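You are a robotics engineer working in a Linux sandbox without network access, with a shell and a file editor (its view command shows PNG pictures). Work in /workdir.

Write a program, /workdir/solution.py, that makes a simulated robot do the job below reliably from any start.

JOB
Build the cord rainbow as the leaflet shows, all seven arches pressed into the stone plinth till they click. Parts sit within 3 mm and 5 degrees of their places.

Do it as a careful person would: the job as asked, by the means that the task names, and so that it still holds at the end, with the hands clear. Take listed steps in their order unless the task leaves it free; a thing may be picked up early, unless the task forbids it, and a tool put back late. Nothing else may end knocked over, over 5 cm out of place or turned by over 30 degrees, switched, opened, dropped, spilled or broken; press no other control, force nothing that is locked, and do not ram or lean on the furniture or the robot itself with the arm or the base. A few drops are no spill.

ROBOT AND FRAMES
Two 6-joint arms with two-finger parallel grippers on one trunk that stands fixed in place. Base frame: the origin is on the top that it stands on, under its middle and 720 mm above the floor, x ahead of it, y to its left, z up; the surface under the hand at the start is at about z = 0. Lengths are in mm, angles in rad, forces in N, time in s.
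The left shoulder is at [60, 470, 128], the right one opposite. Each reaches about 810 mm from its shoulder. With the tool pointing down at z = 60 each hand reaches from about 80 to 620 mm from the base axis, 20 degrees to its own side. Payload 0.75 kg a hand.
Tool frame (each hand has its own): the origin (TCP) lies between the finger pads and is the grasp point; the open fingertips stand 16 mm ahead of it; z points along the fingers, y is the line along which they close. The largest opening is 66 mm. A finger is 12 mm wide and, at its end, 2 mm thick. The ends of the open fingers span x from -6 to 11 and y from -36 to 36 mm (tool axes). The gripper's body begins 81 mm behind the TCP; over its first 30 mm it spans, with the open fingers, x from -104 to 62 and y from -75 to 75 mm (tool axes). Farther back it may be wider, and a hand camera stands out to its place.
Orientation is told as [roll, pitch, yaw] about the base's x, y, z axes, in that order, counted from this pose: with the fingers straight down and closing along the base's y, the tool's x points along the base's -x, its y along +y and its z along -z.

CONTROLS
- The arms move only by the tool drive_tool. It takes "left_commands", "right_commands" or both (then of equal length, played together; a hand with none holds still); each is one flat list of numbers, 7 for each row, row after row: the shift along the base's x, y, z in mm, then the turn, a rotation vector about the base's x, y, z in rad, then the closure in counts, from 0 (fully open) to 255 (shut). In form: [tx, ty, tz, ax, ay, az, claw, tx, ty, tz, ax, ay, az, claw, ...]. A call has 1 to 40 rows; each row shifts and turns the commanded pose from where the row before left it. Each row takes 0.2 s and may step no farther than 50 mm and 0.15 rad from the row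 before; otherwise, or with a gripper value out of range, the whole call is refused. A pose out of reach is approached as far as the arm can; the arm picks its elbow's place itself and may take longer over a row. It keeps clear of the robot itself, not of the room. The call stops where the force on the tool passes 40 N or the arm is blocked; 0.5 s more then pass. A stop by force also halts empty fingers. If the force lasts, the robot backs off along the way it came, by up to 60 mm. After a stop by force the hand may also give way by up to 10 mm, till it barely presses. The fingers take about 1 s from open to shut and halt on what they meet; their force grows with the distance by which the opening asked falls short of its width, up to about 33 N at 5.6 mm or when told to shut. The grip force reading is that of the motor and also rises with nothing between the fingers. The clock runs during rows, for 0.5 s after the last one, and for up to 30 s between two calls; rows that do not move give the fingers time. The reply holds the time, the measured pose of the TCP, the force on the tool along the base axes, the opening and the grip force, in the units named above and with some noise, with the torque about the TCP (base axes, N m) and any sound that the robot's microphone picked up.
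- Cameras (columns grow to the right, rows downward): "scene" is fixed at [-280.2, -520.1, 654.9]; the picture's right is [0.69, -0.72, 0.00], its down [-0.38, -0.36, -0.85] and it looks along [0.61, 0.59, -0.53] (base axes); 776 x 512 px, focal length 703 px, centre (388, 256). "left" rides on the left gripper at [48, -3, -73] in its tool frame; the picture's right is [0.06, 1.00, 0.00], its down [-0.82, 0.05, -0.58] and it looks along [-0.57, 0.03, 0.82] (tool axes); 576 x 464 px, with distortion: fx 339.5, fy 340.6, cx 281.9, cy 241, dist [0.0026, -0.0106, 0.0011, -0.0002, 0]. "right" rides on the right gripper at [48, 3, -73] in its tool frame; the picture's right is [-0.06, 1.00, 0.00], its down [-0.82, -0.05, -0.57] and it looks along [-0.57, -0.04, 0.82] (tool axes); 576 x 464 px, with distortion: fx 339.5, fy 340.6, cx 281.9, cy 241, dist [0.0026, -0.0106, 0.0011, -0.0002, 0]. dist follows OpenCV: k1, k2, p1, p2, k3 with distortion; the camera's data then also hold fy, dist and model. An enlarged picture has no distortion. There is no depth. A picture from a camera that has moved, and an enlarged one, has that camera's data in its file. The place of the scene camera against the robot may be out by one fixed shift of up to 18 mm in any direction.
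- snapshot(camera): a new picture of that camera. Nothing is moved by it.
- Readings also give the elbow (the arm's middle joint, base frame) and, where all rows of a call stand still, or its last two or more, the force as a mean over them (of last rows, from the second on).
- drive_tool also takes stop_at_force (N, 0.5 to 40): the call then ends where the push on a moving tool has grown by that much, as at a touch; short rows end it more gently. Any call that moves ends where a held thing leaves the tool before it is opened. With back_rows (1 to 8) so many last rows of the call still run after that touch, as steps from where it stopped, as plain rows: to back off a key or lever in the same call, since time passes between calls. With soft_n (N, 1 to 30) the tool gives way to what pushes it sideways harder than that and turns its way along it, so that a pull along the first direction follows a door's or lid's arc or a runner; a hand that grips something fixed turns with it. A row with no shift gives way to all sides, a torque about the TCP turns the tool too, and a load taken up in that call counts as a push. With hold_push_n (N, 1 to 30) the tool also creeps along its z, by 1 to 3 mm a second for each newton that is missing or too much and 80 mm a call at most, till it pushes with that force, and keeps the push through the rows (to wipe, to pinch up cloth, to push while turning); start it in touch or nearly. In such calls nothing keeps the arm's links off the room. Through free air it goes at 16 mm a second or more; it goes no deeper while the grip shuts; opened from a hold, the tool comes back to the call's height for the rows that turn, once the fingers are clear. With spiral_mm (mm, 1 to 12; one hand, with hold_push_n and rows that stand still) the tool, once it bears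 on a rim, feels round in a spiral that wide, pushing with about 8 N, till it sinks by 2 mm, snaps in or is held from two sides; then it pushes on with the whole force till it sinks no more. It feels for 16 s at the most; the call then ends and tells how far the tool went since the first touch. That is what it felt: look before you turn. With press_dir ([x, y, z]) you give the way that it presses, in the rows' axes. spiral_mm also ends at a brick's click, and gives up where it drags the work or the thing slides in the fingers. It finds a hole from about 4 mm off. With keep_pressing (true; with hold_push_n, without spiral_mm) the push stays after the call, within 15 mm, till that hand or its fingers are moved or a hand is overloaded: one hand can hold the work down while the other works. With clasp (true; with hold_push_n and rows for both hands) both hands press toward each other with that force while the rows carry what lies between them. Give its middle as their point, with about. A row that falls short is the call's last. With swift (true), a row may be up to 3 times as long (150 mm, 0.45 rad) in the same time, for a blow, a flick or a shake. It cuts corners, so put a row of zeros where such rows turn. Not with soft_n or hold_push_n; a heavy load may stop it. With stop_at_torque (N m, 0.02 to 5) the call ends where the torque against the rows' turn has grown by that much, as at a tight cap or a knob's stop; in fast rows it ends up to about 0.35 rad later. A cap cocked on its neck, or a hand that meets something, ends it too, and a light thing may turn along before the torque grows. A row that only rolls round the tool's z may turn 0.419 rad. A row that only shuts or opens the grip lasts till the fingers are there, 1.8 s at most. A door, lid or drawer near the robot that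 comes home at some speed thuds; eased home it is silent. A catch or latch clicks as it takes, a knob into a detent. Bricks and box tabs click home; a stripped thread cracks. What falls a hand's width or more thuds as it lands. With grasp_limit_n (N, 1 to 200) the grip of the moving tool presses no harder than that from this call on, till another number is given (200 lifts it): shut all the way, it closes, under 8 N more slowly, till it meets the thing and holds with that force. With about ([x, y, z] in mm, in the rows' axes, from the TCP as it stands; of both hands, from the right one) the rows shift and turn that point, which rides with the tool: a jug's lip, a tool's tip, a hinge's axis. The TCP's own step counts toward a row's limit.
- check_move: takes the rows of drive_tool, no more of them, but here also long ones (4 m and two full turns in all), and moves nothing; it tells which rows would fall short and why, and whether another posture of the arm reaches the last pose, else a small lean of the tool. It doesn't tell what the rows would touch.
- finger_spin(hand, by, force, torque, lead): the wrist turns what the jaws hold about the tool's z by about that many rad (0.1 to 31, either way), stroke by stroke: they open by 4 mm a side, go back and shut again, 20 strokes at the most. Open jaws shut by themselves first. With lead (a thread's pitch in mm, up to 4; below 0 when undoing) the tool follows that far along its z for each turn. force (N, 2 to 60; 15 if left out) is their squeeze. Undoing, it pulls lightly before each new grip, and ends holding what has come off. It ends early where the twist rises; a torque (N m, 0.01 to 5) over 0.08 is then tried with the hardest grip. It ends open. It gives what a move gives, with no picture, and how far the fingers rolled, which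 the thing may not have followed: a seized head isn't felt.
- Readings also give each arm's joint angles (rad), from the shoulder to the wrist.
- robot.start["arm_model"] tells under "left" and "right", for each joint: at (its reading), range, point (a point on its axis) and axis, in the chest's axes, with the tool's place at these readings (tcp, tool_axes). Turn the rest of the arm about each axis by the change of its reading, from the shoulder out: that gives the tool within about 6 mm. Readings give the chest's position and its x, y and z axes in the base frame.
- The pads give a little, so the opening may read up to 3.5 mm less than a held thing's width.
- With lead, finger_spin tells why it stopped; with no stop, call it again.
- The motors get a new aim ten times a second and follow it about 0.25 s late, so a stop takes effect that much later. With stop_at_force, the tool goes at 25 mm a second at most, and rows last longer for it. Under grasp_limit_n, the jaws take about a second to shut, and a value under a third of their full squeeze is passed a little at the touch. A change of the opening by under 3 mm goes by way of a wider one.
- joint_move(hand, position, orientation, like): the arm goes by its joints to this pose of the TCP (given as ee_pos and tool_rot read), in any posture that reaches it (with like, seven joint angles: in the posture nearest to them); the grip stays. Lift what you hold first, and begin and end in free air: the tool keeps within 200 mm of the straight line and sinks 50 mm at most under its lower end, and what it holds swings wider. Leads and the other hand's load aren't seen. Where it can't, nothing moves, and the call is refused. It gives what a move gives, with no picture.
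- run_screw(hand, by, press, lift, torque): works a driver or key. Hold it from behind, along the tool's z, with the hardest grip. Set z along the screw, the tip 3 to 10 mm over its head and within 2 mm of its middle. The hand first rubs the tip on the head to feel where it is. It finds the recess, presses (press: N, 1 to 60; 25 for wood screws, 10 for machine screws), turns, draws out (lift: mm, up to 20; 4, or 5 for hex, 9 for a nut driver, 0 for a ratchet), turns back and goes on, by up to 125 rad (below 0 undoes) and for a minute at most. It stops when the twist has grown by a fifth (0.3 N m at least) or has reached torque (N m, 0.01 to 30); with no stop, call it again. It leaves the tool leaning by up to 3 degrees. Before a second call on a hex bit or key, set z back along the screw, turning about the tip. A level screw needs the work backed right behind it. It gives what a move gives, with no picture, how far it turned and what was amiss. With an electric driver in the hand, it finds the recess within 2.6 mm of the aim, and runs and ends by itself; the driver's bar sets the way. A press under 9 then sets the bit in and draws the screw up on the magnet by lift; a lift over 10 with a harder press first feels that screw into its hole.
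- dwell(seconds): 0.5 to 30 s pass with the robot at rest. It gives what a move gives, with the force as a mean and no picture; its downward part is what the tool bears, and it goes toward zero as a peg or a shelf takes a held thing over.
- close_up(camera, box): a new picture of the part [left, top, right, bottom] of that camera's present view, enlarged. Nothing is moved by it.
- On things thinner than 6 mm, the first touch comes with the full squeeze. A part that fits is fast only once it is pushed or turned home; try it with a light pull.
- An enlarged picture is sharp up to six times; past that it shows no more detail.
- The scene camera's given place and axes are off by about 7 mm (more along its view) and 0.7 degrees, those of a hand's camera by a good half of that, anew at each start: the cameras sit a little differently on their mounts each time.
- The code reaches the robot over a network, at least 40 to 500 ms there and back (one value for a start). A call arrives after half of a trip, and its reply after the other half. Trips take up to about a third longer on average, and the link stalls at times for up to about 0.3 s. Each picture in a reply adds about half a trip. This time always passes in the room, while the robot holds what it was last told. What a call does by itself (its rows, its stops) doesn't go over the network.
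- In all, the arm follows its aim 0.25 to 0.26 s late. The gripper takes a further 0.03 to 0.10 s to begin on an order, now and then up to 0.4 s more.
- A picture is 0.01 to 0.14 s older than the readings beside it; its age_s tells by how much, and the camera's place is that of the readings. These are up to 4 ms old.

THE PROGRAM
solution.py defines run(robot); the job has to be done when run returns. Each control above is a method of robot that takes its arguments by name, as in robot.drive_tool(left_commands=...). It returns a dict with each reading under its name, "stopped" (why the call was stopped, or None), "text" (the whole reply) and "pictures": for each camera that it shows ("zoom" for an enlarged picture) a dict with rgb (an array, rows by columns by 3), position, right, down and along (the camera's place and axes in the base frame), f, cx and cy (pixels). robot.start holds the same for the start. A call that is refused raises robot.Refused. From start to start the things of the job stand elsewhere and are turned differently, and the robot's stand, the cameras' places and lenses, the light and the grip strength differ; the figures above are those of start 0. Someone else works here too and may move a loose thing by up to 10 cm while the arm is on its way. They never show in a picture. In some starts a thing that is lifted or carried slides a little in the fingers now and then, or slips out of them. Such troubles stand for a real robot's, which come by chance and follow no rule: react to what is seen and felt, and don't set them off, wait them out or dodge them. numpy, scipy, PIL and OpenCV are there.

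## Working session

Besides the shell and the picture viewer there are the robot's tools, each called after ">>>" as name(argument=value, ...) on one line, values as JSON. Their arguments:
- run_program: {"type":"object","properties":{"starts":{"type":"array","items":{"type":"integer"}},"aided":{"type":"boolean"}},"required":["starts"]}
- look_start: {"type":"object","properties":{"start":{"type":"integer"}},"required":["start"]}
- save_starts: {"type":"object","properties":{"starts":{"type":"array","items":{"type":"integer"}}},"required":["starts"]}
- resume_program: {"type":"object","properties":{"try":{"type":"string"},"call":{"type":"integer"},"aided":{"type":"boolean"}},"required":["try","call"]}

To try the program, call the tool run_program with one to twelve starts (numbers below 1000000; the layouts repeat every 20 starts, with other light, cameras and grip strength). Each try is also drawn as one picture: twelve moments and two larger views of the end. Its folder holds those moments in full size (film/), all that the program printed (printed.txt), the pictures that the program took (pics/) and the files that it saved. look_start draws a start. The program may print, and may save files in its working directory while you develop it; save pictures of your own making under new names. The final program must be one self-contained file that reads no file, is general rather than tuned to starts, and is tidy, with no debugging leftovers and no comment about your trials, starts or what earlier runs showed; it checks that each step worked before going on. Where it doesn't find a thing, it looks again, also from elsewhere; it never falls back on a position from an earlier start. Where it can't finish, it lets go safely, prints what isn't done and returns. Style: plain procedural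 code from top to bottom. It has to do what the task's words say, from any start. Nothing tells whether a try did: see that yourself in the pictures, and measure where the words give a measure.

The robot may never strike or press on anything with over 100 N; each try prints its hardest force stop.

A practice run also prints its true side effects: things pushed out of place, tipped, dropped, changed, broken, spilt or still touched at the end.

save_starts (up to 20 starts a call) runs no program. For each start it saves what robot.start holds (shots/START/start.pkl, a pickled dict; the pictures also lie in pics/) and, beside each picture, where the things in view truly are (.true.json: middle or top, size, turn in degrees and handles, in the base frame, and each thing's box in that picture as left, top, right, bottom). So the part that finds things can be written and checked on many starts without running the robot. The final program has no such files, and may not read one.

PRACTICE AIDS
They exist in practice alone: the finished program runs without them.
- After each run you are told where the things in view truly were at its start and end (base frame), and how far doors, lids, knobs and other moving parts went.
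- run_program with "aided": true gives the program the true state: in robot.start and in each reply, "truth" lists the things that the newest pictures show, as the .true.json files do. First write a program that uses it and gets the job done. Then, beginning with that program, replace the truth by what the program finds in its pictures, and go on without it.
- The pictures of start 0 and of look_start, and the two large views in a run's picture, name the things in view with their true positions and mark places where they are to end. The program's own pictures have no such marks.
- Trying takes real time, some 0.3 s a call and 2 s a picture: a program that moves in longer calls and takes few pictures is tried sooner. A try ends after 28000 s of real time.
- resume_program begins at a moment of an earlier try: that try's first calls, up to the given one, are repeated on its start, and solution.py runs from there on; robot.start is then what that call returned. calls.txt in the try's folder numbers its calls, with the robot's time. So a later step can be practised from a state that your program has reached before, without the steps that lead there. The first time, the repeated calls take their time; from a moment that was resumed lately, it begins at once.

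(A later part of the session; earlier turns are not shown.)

View /workdir/runs/030_start149/film.png

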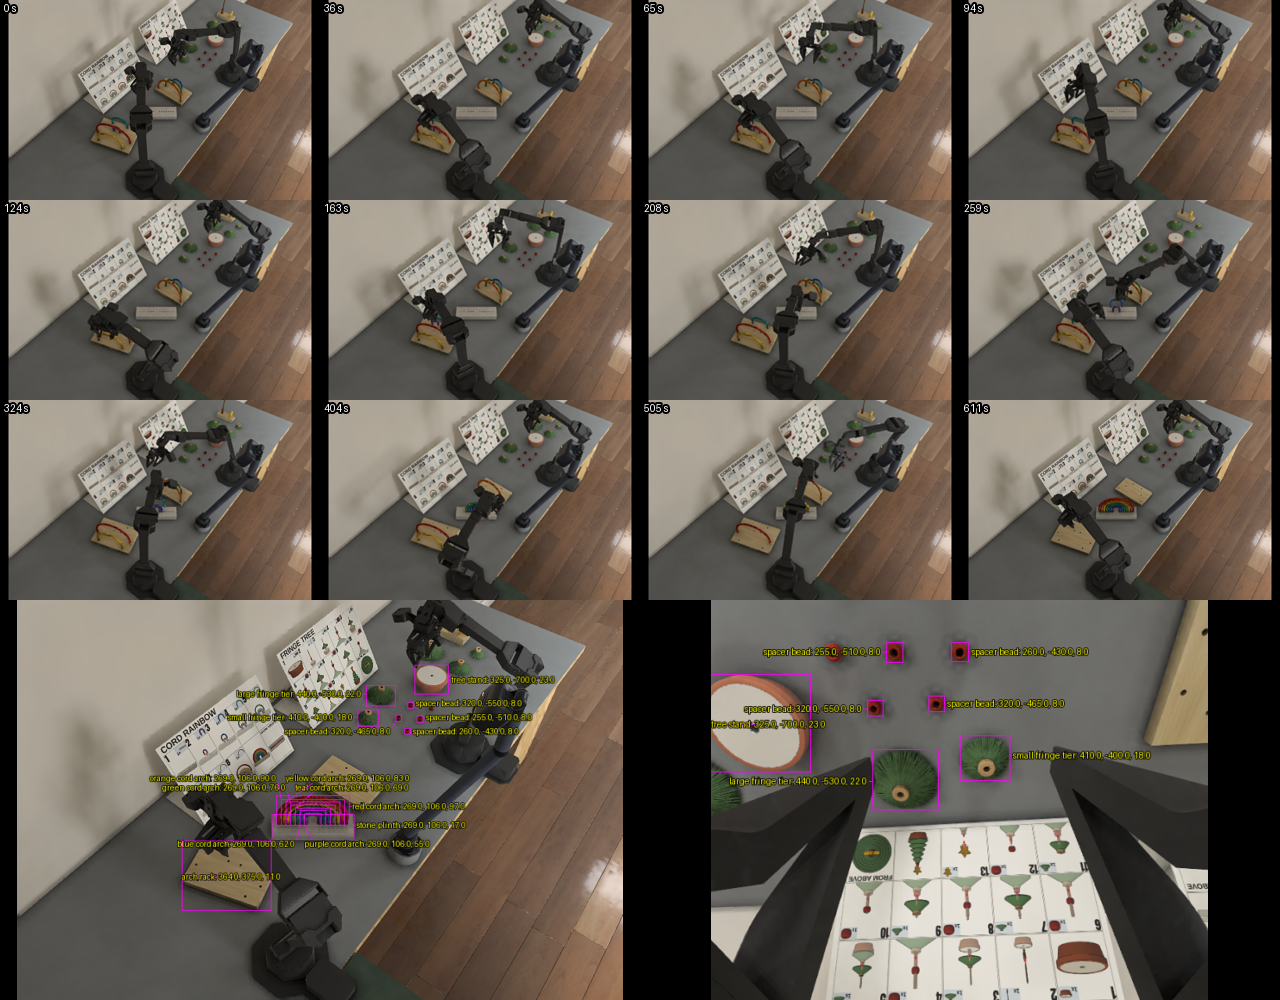

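```bash
cd /workdir/runs; sed -n 28,62p 030_start149/calls.txt | tr '\n' ';'; ls 030_start149/pics | grep png | head -32 | tr '\n' ' '
```

```text
28 65.2 s drive_tool;29 65.4 s snapshot;30 71.7 s drive_tool;31 75.6 s drive_tool;32 75.8 s snapshot;33 80.3 s drive_tool;34 82.8 s drive_tool;35 83.1 s snapshot;36 86.0 s drive_tool;37 93.7 s drive_tool;38 93.9 s snapshot;39 99.1 s drive_tool;40 99.3 s snapshot;41 102.2 s drive_tool;42 107.6 s drive_tool;43 107.8 s snapshot;44 109.2 s drive_tool;45 111.5 s drive_tool;46 115.1 s drive_tool;47 115.3 s snapshot;48 118.8 s drive_tool;49 119.2 s snapshot;50 124.1 s drive_tool;51 124.3 s snapshot;52 128.5 s drive_tool;53 128.7 s snapshot;54 135.5 s drive_tool;55 135.7 s snapshot;56 139.1 s drive_tool;57 145.3 s drive_tool;58 145.5 s snapshot;59 147.8 s drive_tool;60 149.1 s drive_tool;61 150.4 s drive_tool;62 150.6 s snapshot;000_left.png 000_right.png 000_scene.png 007_left.png 009_left.png 012_left.png 014_left.png 018_left.png 024_right.png 026_right.png 029_right.png 032_right.png 034_right.png 037_right.png 041_left.png 045_right.png 050_left.png 053_left.png 057_left.png 062_left.png 064_left.png 067_left.png 069_left.png 072_left.png 076_left.png 080_left.png 088_right.png 090_zoom.png 093_zoom.png 094_left.png 097_zoom.png 106_zoom.png 
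```

```bash
cd /workdir; md5sum solution.py; wc -l solution.py; cat runs/030_start149/printed.txt; sed -n 30,60p runs/030_start149/calls.txt | cut -c1-200; ls runs/030_start149/pics | sed -n 80,125p
```

```text
1e96af987b1842596ad8b3fbf88ad257  solution.py
1636 solution.py
Going on after a trouble: the purple arch was missed.
30 71.7 s drive_tool
31 75.6 s drive_tool
32 75.8 s snapshot
33 80.3 s drive_tool
34 82.8 s drive_tool
35 83.1 s snapshot
36 86.0 s drive_tool
37 93.7 s drive_tool
38 93.9 s snapshot
39 99.1 s drive_tool
40 99.3 s snapshot
41 102.2 s drive_tool
42 107.6 s drive_tool
43 107.8 s snapshot
44 109.2 s drive_tool
45 111.5 s drive_tool
46 115.1 s drive_tool
47 115.3 s snapshot
48 118.8 s drive_tool
49 119.2 s snapshot
50 124.1 s drive_tool
51 124.3 s snapshot
52 128.5 s drive_tool
53 128.7 s snapshot
54 135.5 s drive_tool
55 135.7 s snapshot
56 139.1 s drive_tool
57 145.3 s drive_tool
58 145.5 s snapshot
59 147.8 s drive_tool
60 149.1 s drive_tool
145_left.png
148_zoom.json
148_zoom.png
150_zoom.json
150_zoom.png
151_right.json
151_right.png
153_zoom.json
153_zoom.png
161_zoom.json
161_zoom.png
164_left.json
164_left.png
168_left.json
168_left.png
170_left.json
170_left.png
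178_right.json
178_right.png
180_zoom.json
180_zoom.png
183_zoom.json
183_zoom.png
184_left.json
184_left.png
186_zoom.json
186_zoom.png
193_zoom.json
193_zoom.png
197_right.json
197_right.png
200_right.json
200_right.png
202_right.json
202_right.png
210_left.json
210_left.png
212_zoom.json
212_zoom.png
215_zoom.json
215_zoom.png
216_right.json
216_right.png
218_zoom.json
218_zoom.png
227_zoom.json
```

View /workdir/runs/030_start149/pics/050_left.png

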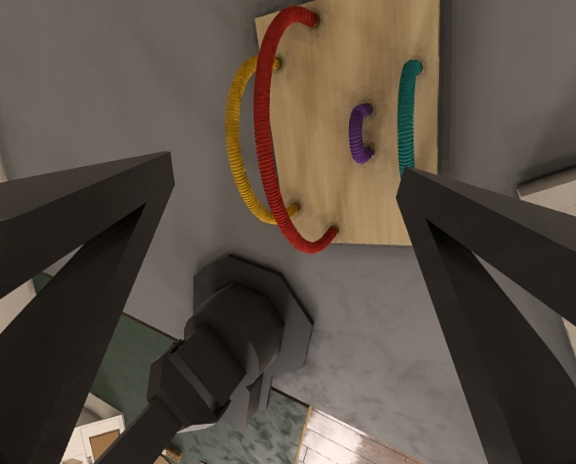

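```bash
cd /workdir; ls runs/030_start149/ ; ls runs/030_start149/pics | grep png | sed -n 1,30p; grep -n "was missed" solution.py; 
```

```text
calls.txt
film
film.png
pics
printed.txt
solution.py
000_left.png
000_right.png
000_scene.png
007_left.png
009_left.png
012_left.png
014_left.png
018_left.png
024_right.png
026_right.png
029_right.png
032_right.png
034_right.png
037_right.png
041_left.png
045_right.png
050_left.png
053_left.png
057_left.png
062_left.png
064_left.png
067_left.png
069_left.png
072_left.png
076_left.png
080_left.png
088_right.png
090_zoom.png
093_zoom.png
094_left.png
1346:        lose(k, 'was missed')
```

```bash
cd /workdir; sed -n 1290,1385p solution.py; python3 -c "
from PIL import Image
import os
d='runs/030_start149/pics/'
fs=['041_left.png','045_right.png','050_left.png','053_left.png','057_left.png','062_left.png']
im=Image.new('RGB',(576*3,464*2))
for i,f in enumerate(fs): im.paste(Image.open(d+f),((i%3)*576,(i//3)*464))
im.save('/tmp/m149.png')"
```

```text
    if hand is None:
        raise Trouble(f'no hand can take the {NAMES[k]} arch as it lies')
    return hand, grip


def grasp(hand, grip):
    """Closes the hand on the arch, measuring it on the way. Returns whether the hand holds it."""
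    open_to(hand, PICK_WIDTH)
    above = clear_of(hand, arch_pose() @ grip, -(arch_pose() @ grip)[:3, 2], 40)
    go(hand, joints(hand, above))
    settle(hand, above, 2.5, 3)
    for back, tolerance in ((18, 1.5), (0, 1.2)):
        if track(take(hand), ['near arch']):
            break
        settle(hand, arch_pose() @ grip @ shift(z=-back), tolerance)
    else:
        open_to(hand, 0)
        if holds(hand):
            return True
        open_to(hand, PICK_WIDTH)
    straight(hand, above)
    return False


def take_hold(hand, k):
    """From now on the arch rides with this hand, its cord midway between the fingers."""
    held = inverse(tool_pose(hand)) @ arch_pose()
    held[1, 3] -= cord_between_fingers(k, held)[1]
    w.holder, w.arch = hand, held @ turn('z', np.pi * seating_strain(hand, k, inverse(held)).argmin())
    forget(ARCH, [1.5, 1, 1.5, .04, .03, .02])


def back_off(hand):
    straight(hand, clear_of(hand, tool_pose(hand), -tool_pose(hand)[:3, 2], 35), learn=False)


def pick(k):
    """Takes arch k from wherever it is and lifts it clear."""
    if k not in w.loose:
        search_table(k)
    hand = choose_grasp(k, HANDS)[0]
    upright = abs(w.loose[k][2, 2]) > .97
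    park(OTHER[hand])
    w.arch, eyes = w.loose[k], []
    forget(ARCH, [3, 3, .5, .02, .005, .06] if upright else [2, 2, 2, .03, .03, .03])
    for _ in range(2):
        look_from(hand, arch_points(k, w.arch), (220, 340), (.7, 1.2), eyes, w.arch)
        eyes.append(tool_pose(hand)[:3, 3])
        if not track(take(hand), ['arch']):
            break
    else:
        lose(k, 'is not where it was')
    w.loose[k] = arch_pose()
    grip = choose_grasp(k, [hand])[1]
    w.tried.append((w.loose[k] @ grip)[:3, 3])
    if not grasp(hand, grip):
        lose(k, 'was missed')
    w.tried = []
    take_hold(hand, k)
    del w.loose[k]
    way = way_out(hand, k)
    straight(hand, shift(*(PIN + 5) * way) @ tool_pose(hand), 4, learn=False)
    straight(hand, clear_of(hand, tool_pose(hand), way, 12 if upright else 80))
    if not upright:
        find_held(k)


def fit_to_seat(k):
    """Whether the hand has the arch by its crown, in a way that lets it be seated."""
    grip = inverse(w.arch @ nudge(w.x[ARCH]))
    by_crown = length(grip[:3, 3]) < 25 and grip[2, 2] < -.6
    return by_crown and np.isfinite(seating_strain(w.holder, k, grip)[0, 0])


def hand_over(k):
    """The other hand takes the arch: by its crown if that hand reaches the seat, else by a side."""
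    giver, taker = w.holder, OTHER[w.holder]
    plan = plan_hand_over(*crown_grips(taker, k)) or plan_hand_over(*side_grips(k))
    if not plan:
        raise Trouble(f'the {NAMES[k]} arch cannot be handed over')
    posture, grip = plan
    park(taker)
    go(giver, posture)
    loosen(ARCH, [1, 1, 1, .04, .04, .04])
    eyes = []
    while len(eyes) < 2:
        look_from(taker, arch_points(k, arch_pose()), (200, 340), (-.2, 1.3), eyes, arch_pose())
        eyes.append(tool_pose(taker)[:3, 3])
        if not measure_arch(take(taker)):
            raise Trouble(f'the held {NAMES[k]} arch could not be measured')
    if not grasp(taker, grip):
        raise Trouble(f'the {taker} hand missed the {NAMES[k]} arch')
    take_hold(taker, k)
    open_to(giver, PICK_WIDTH)
    straight(giver, tool_pose(giver) @ shift(z=-50), learn=False)
    park(giver)
```

View /tmp/m149.png

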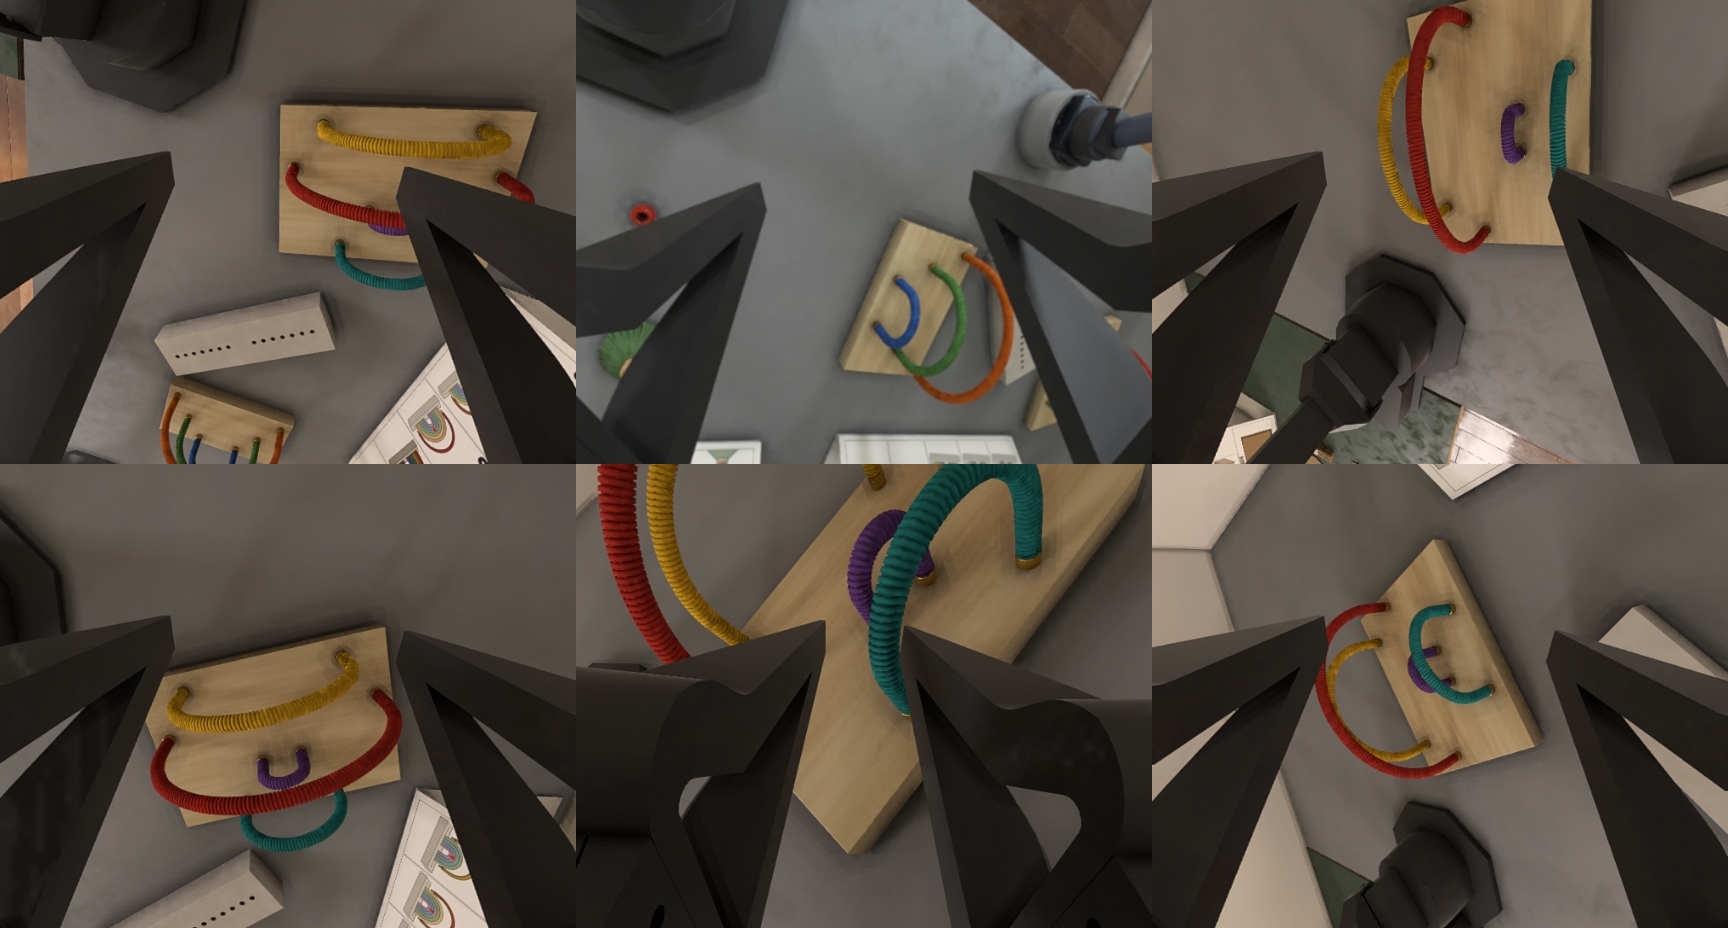

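>>> run_program(starts=[150,151,152,153,154,155,156,157,158,159,160,161], aided=false)

```text
start 150: the program ran to its end; ended at 555 s after 297 calls; force stops 0; side effects: none; picture: runs/031_start150/film.png
truly, at the start (base frame, mm): stone plinth middle [328.0, 199.0, 17.0], turned 8.0 degrees; purple cord arch middle [368.0, 462.0, 43.0], turned -18.0 degrees; blue cord arch middle [247.0, -102.0, 50.0], turned -12.0 degrees; teal cord arch middle [354.0, 420.0, 57.0], turned -18.0 degrees; green cord arch middle [257.0, -59.0, 64.0], turned -12.0 degrees; yellow cord arch middle [396.0, 546.0, 71.0], turned -18.0 degrees; orange cord arch middle [266.0, -16.0, 78.0], turned -12.0 degrees; red cord arch middle [382.0, 504.0, 85.0], turned -18.0 degrees; arch rack middle [257.0, -59.0, 11.0], turned -102.0 degrees; small fringe tier middle [410.0, -300.0, 18.0], turned -159.0 degrees; spacer bead middle [260.0, -330.0, 8.0], turned 90.0 degrees; spacer bead middle [320.0, -365.0, 8.0], turned 90.0 degrees; tree leaflet middle [629.0, -340.0, 133.0], turned -90.0 degrees; large fringe tier middle [440.0, -430.0, 22.0], turned 127.0 degrees; rainbow leaflet middle [634.0, 200.0, 133.0], turned -90.0 degrees; arch rack middle [375.0, 483.0, 11.0], turned -108.0 degrees
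truly, at the end (base frame, mm): stone plinth middle [329.0, 199.0, 17.0], turned 8.0 degrees; purple cord arch middle [329.0, 199.0, 55.0], turned 7.0 degrees; blue cord arch middle [329.0, 199.0, 62.0], turned 8.0 degrees; teal cord arch middle [329.0, 199.0, 69.0], turned 7.0 degrees; green cord arch middle [329.0, 199.0, 76.0], turned 7.0 degrees; yellow cord arch middle [329.0, 199.0, 83.0], turned 8.0 degrees; orange cord arch middle [329.0, 199.0, 90.0], turned 8.0 degrees; red cord arch middle [329.0, 199.0, 97.0], turned 8.0 degrees; spacer bead middle [255.0, -410.0, 8.0], turned 90.0 degrees; spacer bead middle [320.0, -450.0, 8.0], turned 90.0 degrees; spacer bead middle [320.0, -365.0, 8.0], turned 90.0 degrees; spacer bead middle [260.0, -330.0, 8.0], turned 90.0 degrees; arch rack middle [375.0, 483.0, 11.0], turned -108.0 degrees; tree stand middle [325.0, -600.0, 23.0], turned -90.0 degrees; large fringe tier middle [440.0, -430.0, 22.0], turned 127.0 degrees; small fringe tier middle [410.0, -300.0, 18.0], turned -159.0 degrees

start 151: the program ran to its end; ended at 484 s after 264 calls; force stops 0; side effects: none; picture: runs/031_start151/film.png
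truly, at the start (base frame, mm): stone plinth middle [216.0, 252.0, 17.0], turned -15.0 degrees; purple cord arch middle [322.0, 472.0, 43.0], turned -4.0 degrees; blue cord arch middle [291.0, -96.0, 50.0], turned 3.0 degrees; teal cord arch middle [320.0, 428.0, 57.0], turned -4.0 degrees; green cord arch middle [288.0, -52.0, 64.0], turned 3.0 degrees; yellow cord arch middle [328.0, 560.0, 71.0], turned -4.0 degrees; orange cord arch middle [286.0, -8.0, 78.0], turned 3.0 degrees; red cord arch middle [325.0, 516.0, 85.0], turned -4.0 degrees; arch rack middle [288.0, -52.0, 11.0], turned -87.0 degrees; small fringe tier middle [410.0, -300.0, 18.0], turned -159.0 degrees; spacer bead middle [260.0, -330.0, 8.0], turned 90.0 degrees; spacer bead middle [320.0, -365.0, 8.0], turned 90.0 degrees; rainbow leaflet middle [604.0, 231.0, 133.0], turned -91.0 degrees; arch rack middle [324.0, 494.0, 11.0], turned -94.0 degrees; spacer bead middle [255.0, -410.0, 8.0], turned 90.0 degrees
truly, at the end (base frame, mm): stone plinth middle [216.0, 251.0, 17.0], turned -15.0 degrees; purple cord arch middle [216.0, 251.0, 55.0], turned -15.0 degrees; blue cord arch middle [216.0, 251.0, 62.0], turned 165.0 degrees; teal cord arch middle [216.0, 251.0, 69.0], turned -15.0 degrees; green cord arch middle [216.0, 251.0, 76.0], turned -15.0 degrees; yellow cord arch middle [216.0, 251.0, 83.0], turned -15.0 degrees; orange cord arch middle [216.0, 251.0, 90.0], turned -15.0 degrees; red cord arch middle [216.0, 251.0, 97.0], turned -15.0 degrees; spacer bead middle [255.0, -410.0, 8.0], turned 90.0 degrees; spacer bead middle [320.0, -450.0, 8.0], turned 90.0 degrees; arch rack middle [324.0, 494.0, 11.0], turned -94.0 degrees; spacer bead middle [320.0, -365.0, 8.0], turned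 90.0 degrees; spacer bead middle [260.0, -330.0, 8.0], turned 90.0 degrees; tree stand middle [325.0, -600.0, 23.0], turned -90.0 degrees; large fringe tier middle [440.0, -430.0, 22.0], turned 127.0 degrees; small fringe tier middle [410.0, -300.0, 18.0], turned -159.0 degrees

start 152: the program ran to its end; ended at 532 s after 276 calls; force stops 0; side effects: none; picture: runs/031_start152/film.png
truly, at the start (base frame, mm): stone plinth middle [206.0, 191.0, 17.0], turned -36.0 degrees; purple cord arch middle [333.0, 391.0, 43.0], turned -1.0 degrees; blue cord arch middle [182.0, -105.0, 50.0], turned -3.0 degrees; teal cord arch middle [332.0, 347.0, 57.0], turned -1.0 degrees; green cord arch middle [184.0, -61.0, 64.0], turned -3.0 degrees; yellow cord arch middle [334.0, 479.0, 71.0], turned -1.0 degrees; orange cord arch middle [186.0, -17.0, 78.0], turned -3.0 degrees; red cord arch middle [333.0, 435.0, 85.0], turned -1.0 degrees; large fringe tier middle [390.0, -480.0, 22.0], turned 127.0 degrees; tree leaflet middle [579.0, -390.0, 133.0], turned -90.0 degrees; small fringe tier middle [360.0, -350.0, 18.0], turned -159.0 degrees; arch rack middle [333.0, 413.0, 11.0], turned -91.0 degrees; spacer bead middle [270.0, -500.0, 8.0], turned 90.0 degrees; spacer bead middle [270.0, -415.0, 8.0], turned 90.0 degrees; rainbow leaflet middle [492.0, 73.0, 133.0], turned -77.0 degrees; spacer bead middle [205.0, -460.0, 8.0], turned 90.0 degrees
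truly, at the end (base frame, mm): stone plinth middle [206.0, 191.0, 17.0], turned -36.0 degrees; purple cord arch middle [206.0, 191.0, 55.0], turned -37.0 degrees; blue cord arch middle [206.0, 191.0, 62.0], turned 143.0 degrees; teal cord arch middle [206.0, 191.0, 69.0], turned -36.0 degrees; green cord arch middle [206.0, 191.0, 76.0], turned -36.0 degrees; yellow cord arch middle [206.0, 191.0, 83.0], turned -36.0 degrees; orange cord arch middle [206.0, 191.0, 90.0], turned -36.0 degrees; red cord arch middle [206.0, 191.0, 97.0], turned -36.0 degrees; spacer bead middle [270.0, -415.0, 8.0], turned 90.0 degrees; spacer bead middle [205.0, -460.0, 8.0], turned 90.0 degrees; spacer bead middle [210.0, -380.0, 8.0], turned 90.0 degrees; spacer bead middle [270.0, -500.0, 8.0], turned 90.0 degrees; arch rack middle [333.0, 413.0, 11.0], turned -91.0 degrees; small fringe tier middle [360.0, -350.0, 18.0], turned -159.0 degrees; large fringe tier middle [390.0, -480.0, 22.0], turned 127.0 degrees; tree stand middle [275.0, -650.0, 23.0], turned -90.0 degrees

start 153: the program ran to its end; ended at 479 s after 261 calls; force stops 0; side effects: none; picture: runs/031_start153/film.png
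truly, at the start (base frame, mm): stone plinth middle [255.0, 83.0, 17.0], turned -170.0 degrees; purple cord arch middle [317.0, 306.0, 43.0], turned -10.0 degrees; blue cord arch middle [243.0, -119.0, 50.0], turned 4.0 degrees; teal cord arch middle [309.0, 263.0, 57.0], turned -10.0 degrees; green cord arch middle [241.0, -75.0, 64.0], turned 4.0 degrees; yellow cord arch middle [333.0, 393.0, 71.0], turned -10.0 degrees; orange cord arch middle [238.0, -31.0, 78.0], turned 4.0 degrees; red cord arch middle [325.0, 350.0, 85.0], turned -10.0 degrees; arch rack middle [241.0, -75.0, 11.0], turned -86.0 degrees; rainbow leaflet middle [527.0, -14.0, 133.0], turned -82.0 degrees; arch rack middle [321.0, 328.0, 11.0], turned -100.0 degrees; small fringe tier middle [360.0, -450.0, 18.0], turned -159.0 degrees; spacer bead middle [210.0, -480.0, 8.0], turned 90.0 degrees; spacer bead middle [270.0, -515.0, 8.0], turned 90.0 degrees; tree leaflet middle [579.0, -490.0, 133.0], turned -90.0 degrees
truly, at the end (base frame, mm): stone plinth middle [255.0, 83.0, 17.0], turned -170.0 degrees; purple cord arch middle [255.0, 83.0, 55.0], turned 10.0 degrees; blue cord arch middle [255.0, 83.0, 62.0], turned 11.0 degrees; teal cord arch middle [255.0, 83.0, 69.0], turned 10.0 degrees; green cord arch middle [255.0, 83.0, 76.0], turned 10.0 degrees; yellow cord arch middle [255.0, 83.0, 83.0], turned 10.0 degrees; orange cord arch middle [255.0, 83.0, 90.0], turned 10.0 degrees; red cord arch middle [255.0, 83.0, 97.0], turned 10.0 degrees; spacer bead middle [210.0, -480.0, 8.0], turned 90.0 degrees; spacer bead middle [270.0, -515.0, 8.0], turned 90.0 degrees; small fringe tier middle [360.0, -450.0, 18.0], turned -159.0 degrees; arch rack middle [321.0, 328.0, 11.0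], turned -100.0 degrees; spacer bead middle [205.0, -560.0, 8.0], turned 90.0 degrees; spacer bead middle [270.0, -600.0, 8.0], turned 90.0 degrees; large fringe tier middle [390.0, -580.0, 22.0], turned 127.0 degrees; tree leaflet middle [579.0, -490.0, 133.0], turned -90.0 degrees

start 154: the program ran to its end; ended at 537 s after 280 calls; force stops 0; side effects: none; picture: runs/031_start154/film.png
truly, at the start (base frame, mm): stone plinth middle [232.0, -38.0, 17.0], turned 73.0 degrees; purple cord arch middle [113.0, 193.0, 43.0], turned -9.0 degrees; blue cord arch middle [234.0, -322.0, 50.0], turned 0.0 degrees; teal cord arch middle [106.0, 149.0, 57.0], turned -9.0 degrees; green cord arch middle [234.0, -278.0, 64.0], turned 0.0 degrees; yellow cord arch middle [128.0, 279.0, 71.0], turned -9.0 degrees; orange cord arch middle [234.0, -234.0, 78.0], turned 0.0 degrees; red cord arch middle [120.0, 236.0, 85.0], turned -9.0 degrees; small fringe tier middle [260.0, -550.0, 18.0], turned -159.0 degrees; arch rack middle [234.0, -278.0, 11.0], turned -90.0 degrees; tree leaflet middle [479.0, -590.0, 133.0], turned -90.0 degrees; spacer bead middle [170.0, -615.0, 8.0], turned 90.0 degrees; large fringe tier middle [290.0, -680.0, 22.0], turned 127.0 degrees; rainbow leaflet middle [462.0, -109.0, 133.0], turned -88.0 degrees; spacer bead middle [170.0, -700.0, 8.0], turned 90.0 degrees
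truly, at the end (base frame, mm): stone plinth middle [232.0, -38.0, 17.0], turned 73.0 degrees; purple cord arch middle [232.0, -38.0, 55.0], turned -107.0 degrees; blue cord arch middle [232.0, -38.0, 62.0], turned 73.0 degrees; teal cord arch middle [232.0, -38.0, 69.0], turned -107.0 degrees; green cord arch middle [232.0, -38.0, 76.0], turned 73.0 degrees; yellow cord arch middle [232.0, -38.0, 83.0], turned -107.0 degrees; orange cord arch middle [232.0, -38.0, 90.0], turned 73.0 degrees; red cord arch middle [232.0, -38.0, 97.0], turned -107.0 degrees; small fringe tier middle [260.0, -550.0, 18.0], turned -159.0 degrees; arch rack middle [234.0, -278.0, 11.0], turned -90.0 degrees; tree leaflet middle [479.0, -590.0, 133.0], turned -90.0 degrees; spacer bead middle [170.0, -615.0, 8.0], turned 90.0 degrees; spacer bead middle [110.0, -580.0, 8.0], turned 90.0 degrees; large fringe tier middle [290.0, -680.0, 22.0], turned 127.0 degrees; arch rack middle [117.0, 214.0, 11.0], turned -99.0 degrees; spacer bead middle [105.0, -660.0, 8.0], turned 90.0 degrees

start 155: the program ran to its end; ended at 753 s after 362 calls; force stops 0; side effects: none; picture: runs/031_start155/film.png
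truly, at the start (base frame, mm): stone plinth middle [427.0, 6.0, 17.0], turned 75.0 degrees; purple cord arch middle [268.0, 264.0, 43.0], turned -16.0 degrees; blue cord arch middle [335.0, -315.0, 50.0], turned 1.0 degrees; teal cord arch middle [256.0, 221.0, 57.0], turned -16.0 degrees; green cord arch middle [335.0, -271.0, 64.0], turned 1.0 degrees; yellow cord arch middle [293.0, 348.0, 71.0], turned -16.0 degrees; orange cord arch middle [334.0, -227.0, 78.0], turned 1.0 degrees; red cord arch middle [280.0, 306.0, 85.0], turned -16.0 degrees; arch rack middle [335.0, -271.0, 11.0], turned -89.0 degrees; rainbow leaflet middle [618.0, 1.0, 133.0], turned -91.0 degrees; arch rack middle [274.0, 285.0, 11.0], turned -106.0 degrees; small fringe tier middle [410.0, -500.0, 18.0], turned -159.0 degrees; spacer bead middle [260.0, -530.0, 8.0], turned 90.0 degrees; spacer bead middle [320.0, -565.0, 8.0], turned 90.0 degrees
truly, at the end (base frame, mm): stone plinth middle [428.0, 6.0, 17.0], turned 75.0 degrees; purple cord arch middle [428.0, 6.0, 55.0], turned -105.0 degrees; blue cord arch middle [428.0, 6.0, 62.0], turned 75.0 degrees; teal cord arch middle [428.0, 6.0, 69.0], turned -105.0 degrees; green cord arch middle [428.0, 6.0, 76.0], turned 75.0 degrees; yellow cord arch middle [428.0, 6.0, 83.0], turned 75.0 degrees; orange cord arch middle [428.0, 6.0, 90.0], turned 75.0 degrees; red cord arch middle [428.0, 6.0, 97.0], turned -105.0 degrees; spacer bead middle [260.0, -530.0, 8.0], turned 90.0 degrees; arch rack middle [274.0, 284.0, 11.0], turned -104.0 degrees; spacer bead middle [320.0, -565.0, 8.0], turned 90.0 degrees; small fringe tier middle [410.0, -500.0, 18.0], turned -159.0 degrees; arch rack middle [334.0, -271.0, 11.0], turned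 -89.0 degrees; spacer bead middle [255.0, -610.0, 8.0], turned 90.0 degrees; spacer bead middle [320.0, -650.0, 8.0], turned 90.0 degrees; large fringe tier middle [440.0, -630.0, 22.0], turned 127.0 degrees
Going on after a trouble: the red arch has turned in the fingers.

start 156: the program ran to its end; ended at 681 s after 292 calls; force stops 0; side effects: none; picture: runs/031_start156/film.png
truly, at the start (base frame, mm): stone plinth middle [342.0, 219.0, 17.0], turned -26.0 degrees; purple cord arch middle [305.0, 438.0, 43.0], turned 7.0 degrees; blue cord arch middle [367.0, -45.0, 50.0], turned 23.0 degrees; teal cord arch middle [311.0, 395.0, 57.0], turned 7.0 degrees; green cord arch middle [350.0, -5.0, 64.0], turned 23.0 degrees; yellow cord arch middle [295.0, 526.0, 71.0], turned 7.0 degrees; orange cord arch middle [332.0, 35.0, 78.0], turned 23.0 degrees; red cord arch middle [300.0, 482.0, 85.0], turned 7.0 degrees; large fringe tier middle [440.0, -430.0, 22.0], turned 127.0 degrees; tree stand middle [325.0, -600.0, 23.0], turned -90.0 degrees; arch rack middle [303.0, 460.0, 11.0], turned -83.0 degrees; small fringe tier middle [410.0, -300.0, 18.0], turned -159.0 degrees; tree leaflet middle [629.0, -340.0, 133.0], turned -90.0 degrees; rainbow leaflet middle [607.0, 164.0, 133.0], turned -94.0 degrees; largest fringe tier middle [430.0, -770.0, 24.0], turned 90.0 degrees; arch rack middle [350.0, -5.0, 11.0], turned -67.0 degrees
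truly, at the end (base frame, mm): stone plinth middle [342.0, 219.0, 17.0], turned -26.0 degrees; purple cord arch middle [342.0, 219.0, 55.0], turned -26.0 degrees; blue cord arch middle [342.0, 219.0, 62.0], turned 154.0 degrees; teal cord arch middle [342.0, 219.0, 69.0], turned -26.0 degrees; green cord arch middle [342.0, 219.0, 76.0], turned 154.0 degrees; yellow cord arch middle [342.0, 219.0, 83.0], turned -26.0 degrees; orange cord arch middle [342.0, 219.0, 90.0], turned -26.0 degrees; red cord arch middle [342.0, 219.0, 97.0], turned -26.0 degrees; arch rack middle [303.0, 460.0, 11.0], turned -83.0 degrees; spacer bead middle [255.0, -410.0, 8.0], turned 90.0 degrees; spacer bead middle [320.0, -450.0, 8.0], turned 90.0 degrees; spacer bead middle [320.0, -365.0, 8.0], turned 90.0 degrees; spacer bead middle [260.0, -330.0, 8.0], turned 90.0 degrees; tree stand middle [325.0, -600.0, 23.0], turned -90.0 degrees; large fringe tier middle [440.0, -430.0, 22.0], turned 127.0 degrees; small fringe tier middle [410.0, -300.0, 18.0], turned -159.0 degrees

start 157: the program ran to its end; ended at 610 s after 283 calls; force stops 0; side effects: none; picture: runs/031_start157/film.png
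truly, at the start (base frame, mm): stone plinth middle [241.0, -68.0, 17.0], turned -22.0 degrees; purple cord arch middle [119.0, 179.0, 43.0], turned -27.0 degrees; blue cord arch middle [221.0, -318.0, 50.0], turned 16.0 degrees; teal cord arch middle [99.0, 140.0, 57.0], turned -27.0 degrees; green cord arch middle [208.0, -275.0, 64.0], turned 16.0 degrees; yellow cord arch middle [160.0, 257.0, 71.0], turned -27.0 degrees; orange cord arch middle [196.0, -233.0, 78.0], turned 16.0 degrees; red cord arch middle [139.0, 218.0, 85.0], turned -27.0 degrees; small fringe tier middle [310.0, -500.0, 18.0], turned -159.0 degrees; tree leaflet middle [529.0, -540.0, 133.0], turned -90.0 degrees; spacer bead middle [220.0, -565.0, 8.0], turned 90.0 degrees; large fringe tier middle [340.0, -630.0, 22.0], turned 127.0 degrees; arch rack middle [208.0, -275.0, 11.0], turned -74.0 degrees; spacer bead middle [160.0, -530.0, 8.0], turned 90.0 degrees; spacer bead middle [220.0, -650.0, 8.0], turned 90.0 degrees; spacer bead middle [155.0, -610.0, 8.0], turned 90.0 degrees
truly, at the end (base frame, mm): stone plinth middle [241.0, -69.0, 17.0], turned -22.0 degrees; purple cord arch middle [241.0, -69.0, 55.0], turned 158.0 degrees; blue cord arch middle [241.0, -69.0, 62.0], turned -22.0 degrees; teal cord arch middle [241.0, -69.0, 69.0], turned -22.0 degrees; green cord arch middle [241.0, -69.0, 76.0], turned -22.0 degrees; yellow cord arch middle [241.0, -69.0, 83.0], turned -22.0 degrees; orange cord arch middle [241.0, -69.0, 90.0], turned -22.0 degrees; red cord arch middle [241.0, -69.0, 97.0], turned -22.0 degrees; small fringe tier middle [310.0, -500.0, 18.0], turned -159.0 degrees; spacer bead middle [220.0, -565.0, 8.0], turned 90.0 degrees; spacer bead middle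 [160.0, -530.0, 8.0], turned 90.0 degrees; arch rack middle [208.0, -276.0, 11.0], turned -74.0 degrees; tree leaflet middle [529.0, -540.0, 133.0], turned -90.0 degrees; large fringe tier middle [340.0, -630.0, 22.0], turned 127.0 degrees; spacer bead middle [155.0, -610.0, 8.0], turned 90.0 degrees; spacer bead middle [220.0, -650.0, 8.0], turned 90.0 degrees

start 158: the program ran to its end; ended at 617 s after 273 calls; force stops 0; side effects: none; picture: runs/031_start158/film.png
truly, at the start (base frame, mm): stone plinth middle [295.0, -11.0, 17.0], turned -113.0 degrees; purple cord arch middle [303.0, 204.0, 43.0], turned -4.0 degrees; blue cord arch middle [336.0, -284.0, 50.0], turned 10.0 degrees; teal cord arch middle [299.0, 161.0, 57.0], turned -4.0 degrees; green cord arch middle [329.0, -240.0, 64.0], turned 10.0 degrees; yellow cord arch middle [309.0, 292.0, 71.0], turned -4.0 degrees; orange cord arch middle [321.0, -197.0, 78.0], turned 10.0 degrees; red cord arch middle [306.0, 248.0, 85.0], turned -4.0 degrees; arch rack middle [304.0, 226.0, 11.0], turned -94.0 degrees; arch rack middle [329.0, -240.0, 11.0], turned -80.0 degrees; small fringe tier middle [410.0, -500.0, 18.0], turned -159.0 degrees; spacer bead middle [260.0, -530.0, 8.0], turned 90.0 degrees; spacer bead middle [320.0, -565.0, 8.0], turned 90.0 degrees; spacer bead middle [255.0, -610.0, 8.0], turned 90.0 degrees; spacer bead middle [320.0, -650.0, 8.0], turned 90.0 degrees; large fringe tier middle [440.0, -630.0, 22.0], turned 127.0 degrees
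truly, at the end (base frame, mm): stone plinth middle [295.0, -11.0, 17.0], turned -113.0 degrees; purple cord arch middle [295.0, -11.0, 55.0], turned -113.0 degrees; blue cord arch middle [295.0, -11.0, 62.0], turned 67.0 degrees; teal cord arch middle [295.0, -11.0, 69.0], turned -113.0 degrees; green cord arch middle [295.0, -11.0, 76.0], turned 67.0 degrees; yellow cord arch middle [295.0, -11.0, 83.0], turned 68.0 degrees; orange cord arch middle [295.0, -11.0, 90.0], turned 67.0 degrees; red cord arch middle [295.0, -11.0, 97.0], turned -113.0 degrees; spacer bead middle [260.0, -530.0, 8.0], turned 90.0 degrees; spacer bead middle [320.0, -565.0, 8.0], turned 90.0 degrees; small fringe tier middle [410.0, -500.0, 18.0], turned -159.0 degrees; spacer bead middle [255.0, -610.0, 8.0], turned 90.0 degrees; arch rack middle [329.0, -241.0, 11.0], turned -80.0 degrees; arch rack middle [304.0, 226.0, 11.0], turned -94.0 degrees; spacer bead middle [320.0, -650.0, 8.0], turned 90.0 degrees; large fringe tier middle [440.0, -630.0, 22.0], turned 127.0 degrees

start 159: the program ran to its end; ended at 633 s after 283 calls; force stops 0; side effects: none; picture: runs/031_start159/film.png
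truly, at the start (base frame, mm): stone plinth middle [247.0, 77.0, 17.0], turned -25.0 degrees; purple cord arch middle [270.0, 307.0, 43.0], turned 24.0 degrees; blue cord arch middle [206.0, -246.0, 50.0], turned -37.0 degrees; teal cord arch middle [288.0, 267.0, 57.0], turned 24.0 degrees; green cord arch middle [233.0, -210.0, 64.0], turned -37.0 degrees; yellow cord arch middle [233.0, 388.0, 71.0], turned 24.0 degrees; orange cord arch middle [259.0, -175.0, 78.0], turned -37.0 degrees; red cord arch middle [251.0, 348.0, 85.0], turned 24.0 degrees; tree leaflet middle [579.0, -490.0, 133.0], turned -90.0 degrees; small fringe tier middle [360.0, -450.0, 18.0], turned -159.0 degrees; arch rack middle [261.0, 327.0, 11.0], turned -66.0 degrees; large fringe tier middle [390.0, -580.0, 22.0], turned 127.0 degrees; spacer bead middle [270.0, -515.0, 8.0], turned 90.0 degrees; arch rack middle [233.0, -210.0, 11.0], turned -127.0 degrees; spacer bead middle [210.0, -480.0, 8.0], turned 90.0 degrees; spacer bead middle [270.0, -600.0, 8.0], turned 90.0 degrees
truly, at the end (base frame, mm): stone plinth middle [247.0, 77.0, 17.0], turned -25.0 degrees; purple cord arch middle [247.0, 77.0, 55.0], turned -25.0 degrees; blue cord arch middle [247.0, 77.0, 62.0], turned -25.0 degrees; teal cord arch middle [247.0, 77.0, 69.0], turned -25.0 degrees; green cord arch middle [247.0, 77.0, 76.0], turned -25.0 degrees; yellow cord arch middle [247.0, 77.0, 83.0], turned -25.0 degrees; orange cord arch middle [247.0, 77.0, 90.0], turned -25.0 degrees; red cord arch middle [247.0, 77.0, 97.0], turned -25.0 degrees; spacer bead middle [210.0, -480.0, 8.0], turned 90.0 degrees; spacer bead middle [270.0, -515.0, 8.0], turned 90.0 degrees; small fringe tier middle [360.0,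 -450.0, 18.0], turned -159.0 degrees; arch rack middle [261.0, 327.0, 11.0], turned -66.0 degrees; spacer bead middle [205.0, -560.0, 8.0], turned 90.0 degrees; spacer bead middle [270.0, -600.0, 8.0], turned 90.0 degrees; large fringe tier middle [390.0, -580.0, 22.0], turned 127.0 degrees; arch rack middle [233.0, -211.0, 11.0], turned -127.0 degrees

start 160: the program ran to its end; ended at 531 s after 295 calls; force stops 0; side effects: none; picture: runs/031_start160/film.png
truly, at the start (base frame, mm): stone plinth middle [223.0, -3.0, 17.0], turned -168.0 degrees; purple cord arch middle [242.0, 185.0, 43.0], turned 20.0 degrees; blue cord arch middle [327.0, -243.0, 50.0], turned 39.0 degrees; teal cord arch middle [257.0, 143.0, 57.0], turned 20.0 degrees; green cord arch middle [300.0, -209.0, 64.0], turned 39.0 degrees; yellow cord arch middle [212.0, 267.0, 71.0], turned 20.0 degrees; orange cord arch middle [272.0, -175.0, 78.0], turned 39.0 degrees; red cord arch middle [227.0, 226.0, 85.0], turned 20.0 degrees; small fringe tier middle [360.0, -450.0, 18.0], turned -159.0 degrees; arch rack middle [300.0, -209.0, 11.0], turned -51.0 degrees; tree leaflet middle [579.0, -490.0, 133.0], turned -90.0 degrees; large fringe tier middle [390.0, -580.0, 22.0], turned 127.0 degrees; arch rack middle [235.0, 205.0, 11.0], turned -70.0 degrees; rainbow leaflet middle [573.0, 145.0, 133.0], turned -93.0 degrees
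truly, at the end (base frame, mm): stone plinth middle [223.0, -3.0, 17.0], turned -168.0 degrees; purple cord arch middle [223.0, -3.0, 55.0], turned -168.0 degrees; blue cord arch middle [223.0, -3.0, 62.0], turned 12.0 degrees; teal cord arch middle [223.0, -3.0, 69.0], turned 12.0 degrees; green cord arch middle [223.0, -3.0, 76.0], turned 12.0 degrees; yellow cord arch middle [223.0, -3.0, 83.0], turned 12.0 degrees; orange cord arch middle [223.0, -3.0, 90.0], turned 12.0 degrees; red cord arch middle [223.0, -3.0, 97.0], turned 12.0 degrees; spacer bead middle [210.0, -480.0, 8.0], turned 90.0 degrees; spacer bead middle [270.0, -515.0, 8.0], turned 90.0 degrees; small fringe tier middle [360.0, -450.0, 18.0], turned -159.0 degrees; spacer bead middle [205.0, -560.0, 8.0], turned 90.0 degrees; spacer bead middle [270.0, -600.0, 8.0], turned 90.0 degrees; large fringe tier middle [390.0, -580.0, 22.0], turned 127.0 degrees; arch rack middle [235.0, 205.0, 11.0], turned -70.0 degrees; arch rack middle [300.0, -209.0, 11.0], turned -51.0 degrees

start 161: the program ran to its end; ended at 537 s after 283 calls; force stops 0; side effects: none; picture: runs/031_start161/film.png
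truly, at the start (base frame, mm): stone plinth middle [225.0, 35.0, 17.0], turned 9.0 degrees; purple cord arch middle [269.0, 312.0, 43.0], turned 23.0 degrees; blue cord arch middle [317.0, -254.0, 50.0], turned 16.0 degrees; teal cord arch middle [286.0, 271.0, 57.0], turned 23.0 degrees; green cord arch middle [305.0, -212.0, 64.0], turned 16.0 degrees; yellow cord arch middle [234.0, 393.0, 71.0], turned 23.0 degrees; orange cord arch middle [292.0, -169.0, 78.0], turned 16.0 degrees; red cord arch middle [251.0, 352.0, 85.0], turned 23.0 degrees; rainbow leaflet middle [557.0, 44.0, 133.0], turned -89.0 degrees; arch rack middle [305.0, -212.0, 11.0], turned -74.0 degrees; small fringe tier middle [360.0, -450.0, 18.0], turned -159.0 degrees; arch rack middle [260.0, 332.0, 11.0], turned -67.0 degrees; spacer bead middle [210.0, -480.0, 8.0], turned 90.0 degrees; spacer bead middle [270.0, -515.0, 8.0], turned 90.0 degrees; tree leaflet middle [579.0, -490.0, 133.0], turned -90.0 degrees; spacer bead middle [205.0, -560.0, 8.0], turned 90.0 degrees
truly, at the end (base frame, mm): stone plinth middle [226.0, 35.0, 17.0], turned 9.0 degrees; purple cord arch middle [226.0, 35.0, 55.0], turned -171.0 degrees; blue cord arch middle [226.0, 35.0, 62.0], turned 8.0 degrees; teal cord arch middle [226.0, 35.0, 69.0], turned 9.0 degrees; green cord arch middle [226.0, 35.0, 76.0], turned 9.0 degrees; yellow cord arch middle [226.0, 35.0, 83.0], turned 9.0 degrees; orange cord arch middle [226.0, 35.0, 90.0], turned 9.0 degrees; red cord arch middle [226.0, 35.0, 97.0], turned 9.0 degrees; spacer bead middle [210.0, -480.0, 8.0], turned 90.0 degrees; spacer bead middle [270.0, -515.0, 8.0], turned 90.0 degrees; small fringe tier middle [360.0, -450.0, 18.0], turned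 -159.0 degrees; arch rack middle [260.0, 332.0, 11.0], turned -67.0 degrees; spacer bead middle [205.0, -560.0, 8.0], turned 90.0 degrees; spacer bead middle [270.0, -600.0, 8.0], turned 90.0 degrees; large fringe tier middle [390.0, -580.0, 22.0], turned 127.0 degrees; arch rack middle [304.0, -211.0, 11.0], turned -74.0 degrees
```

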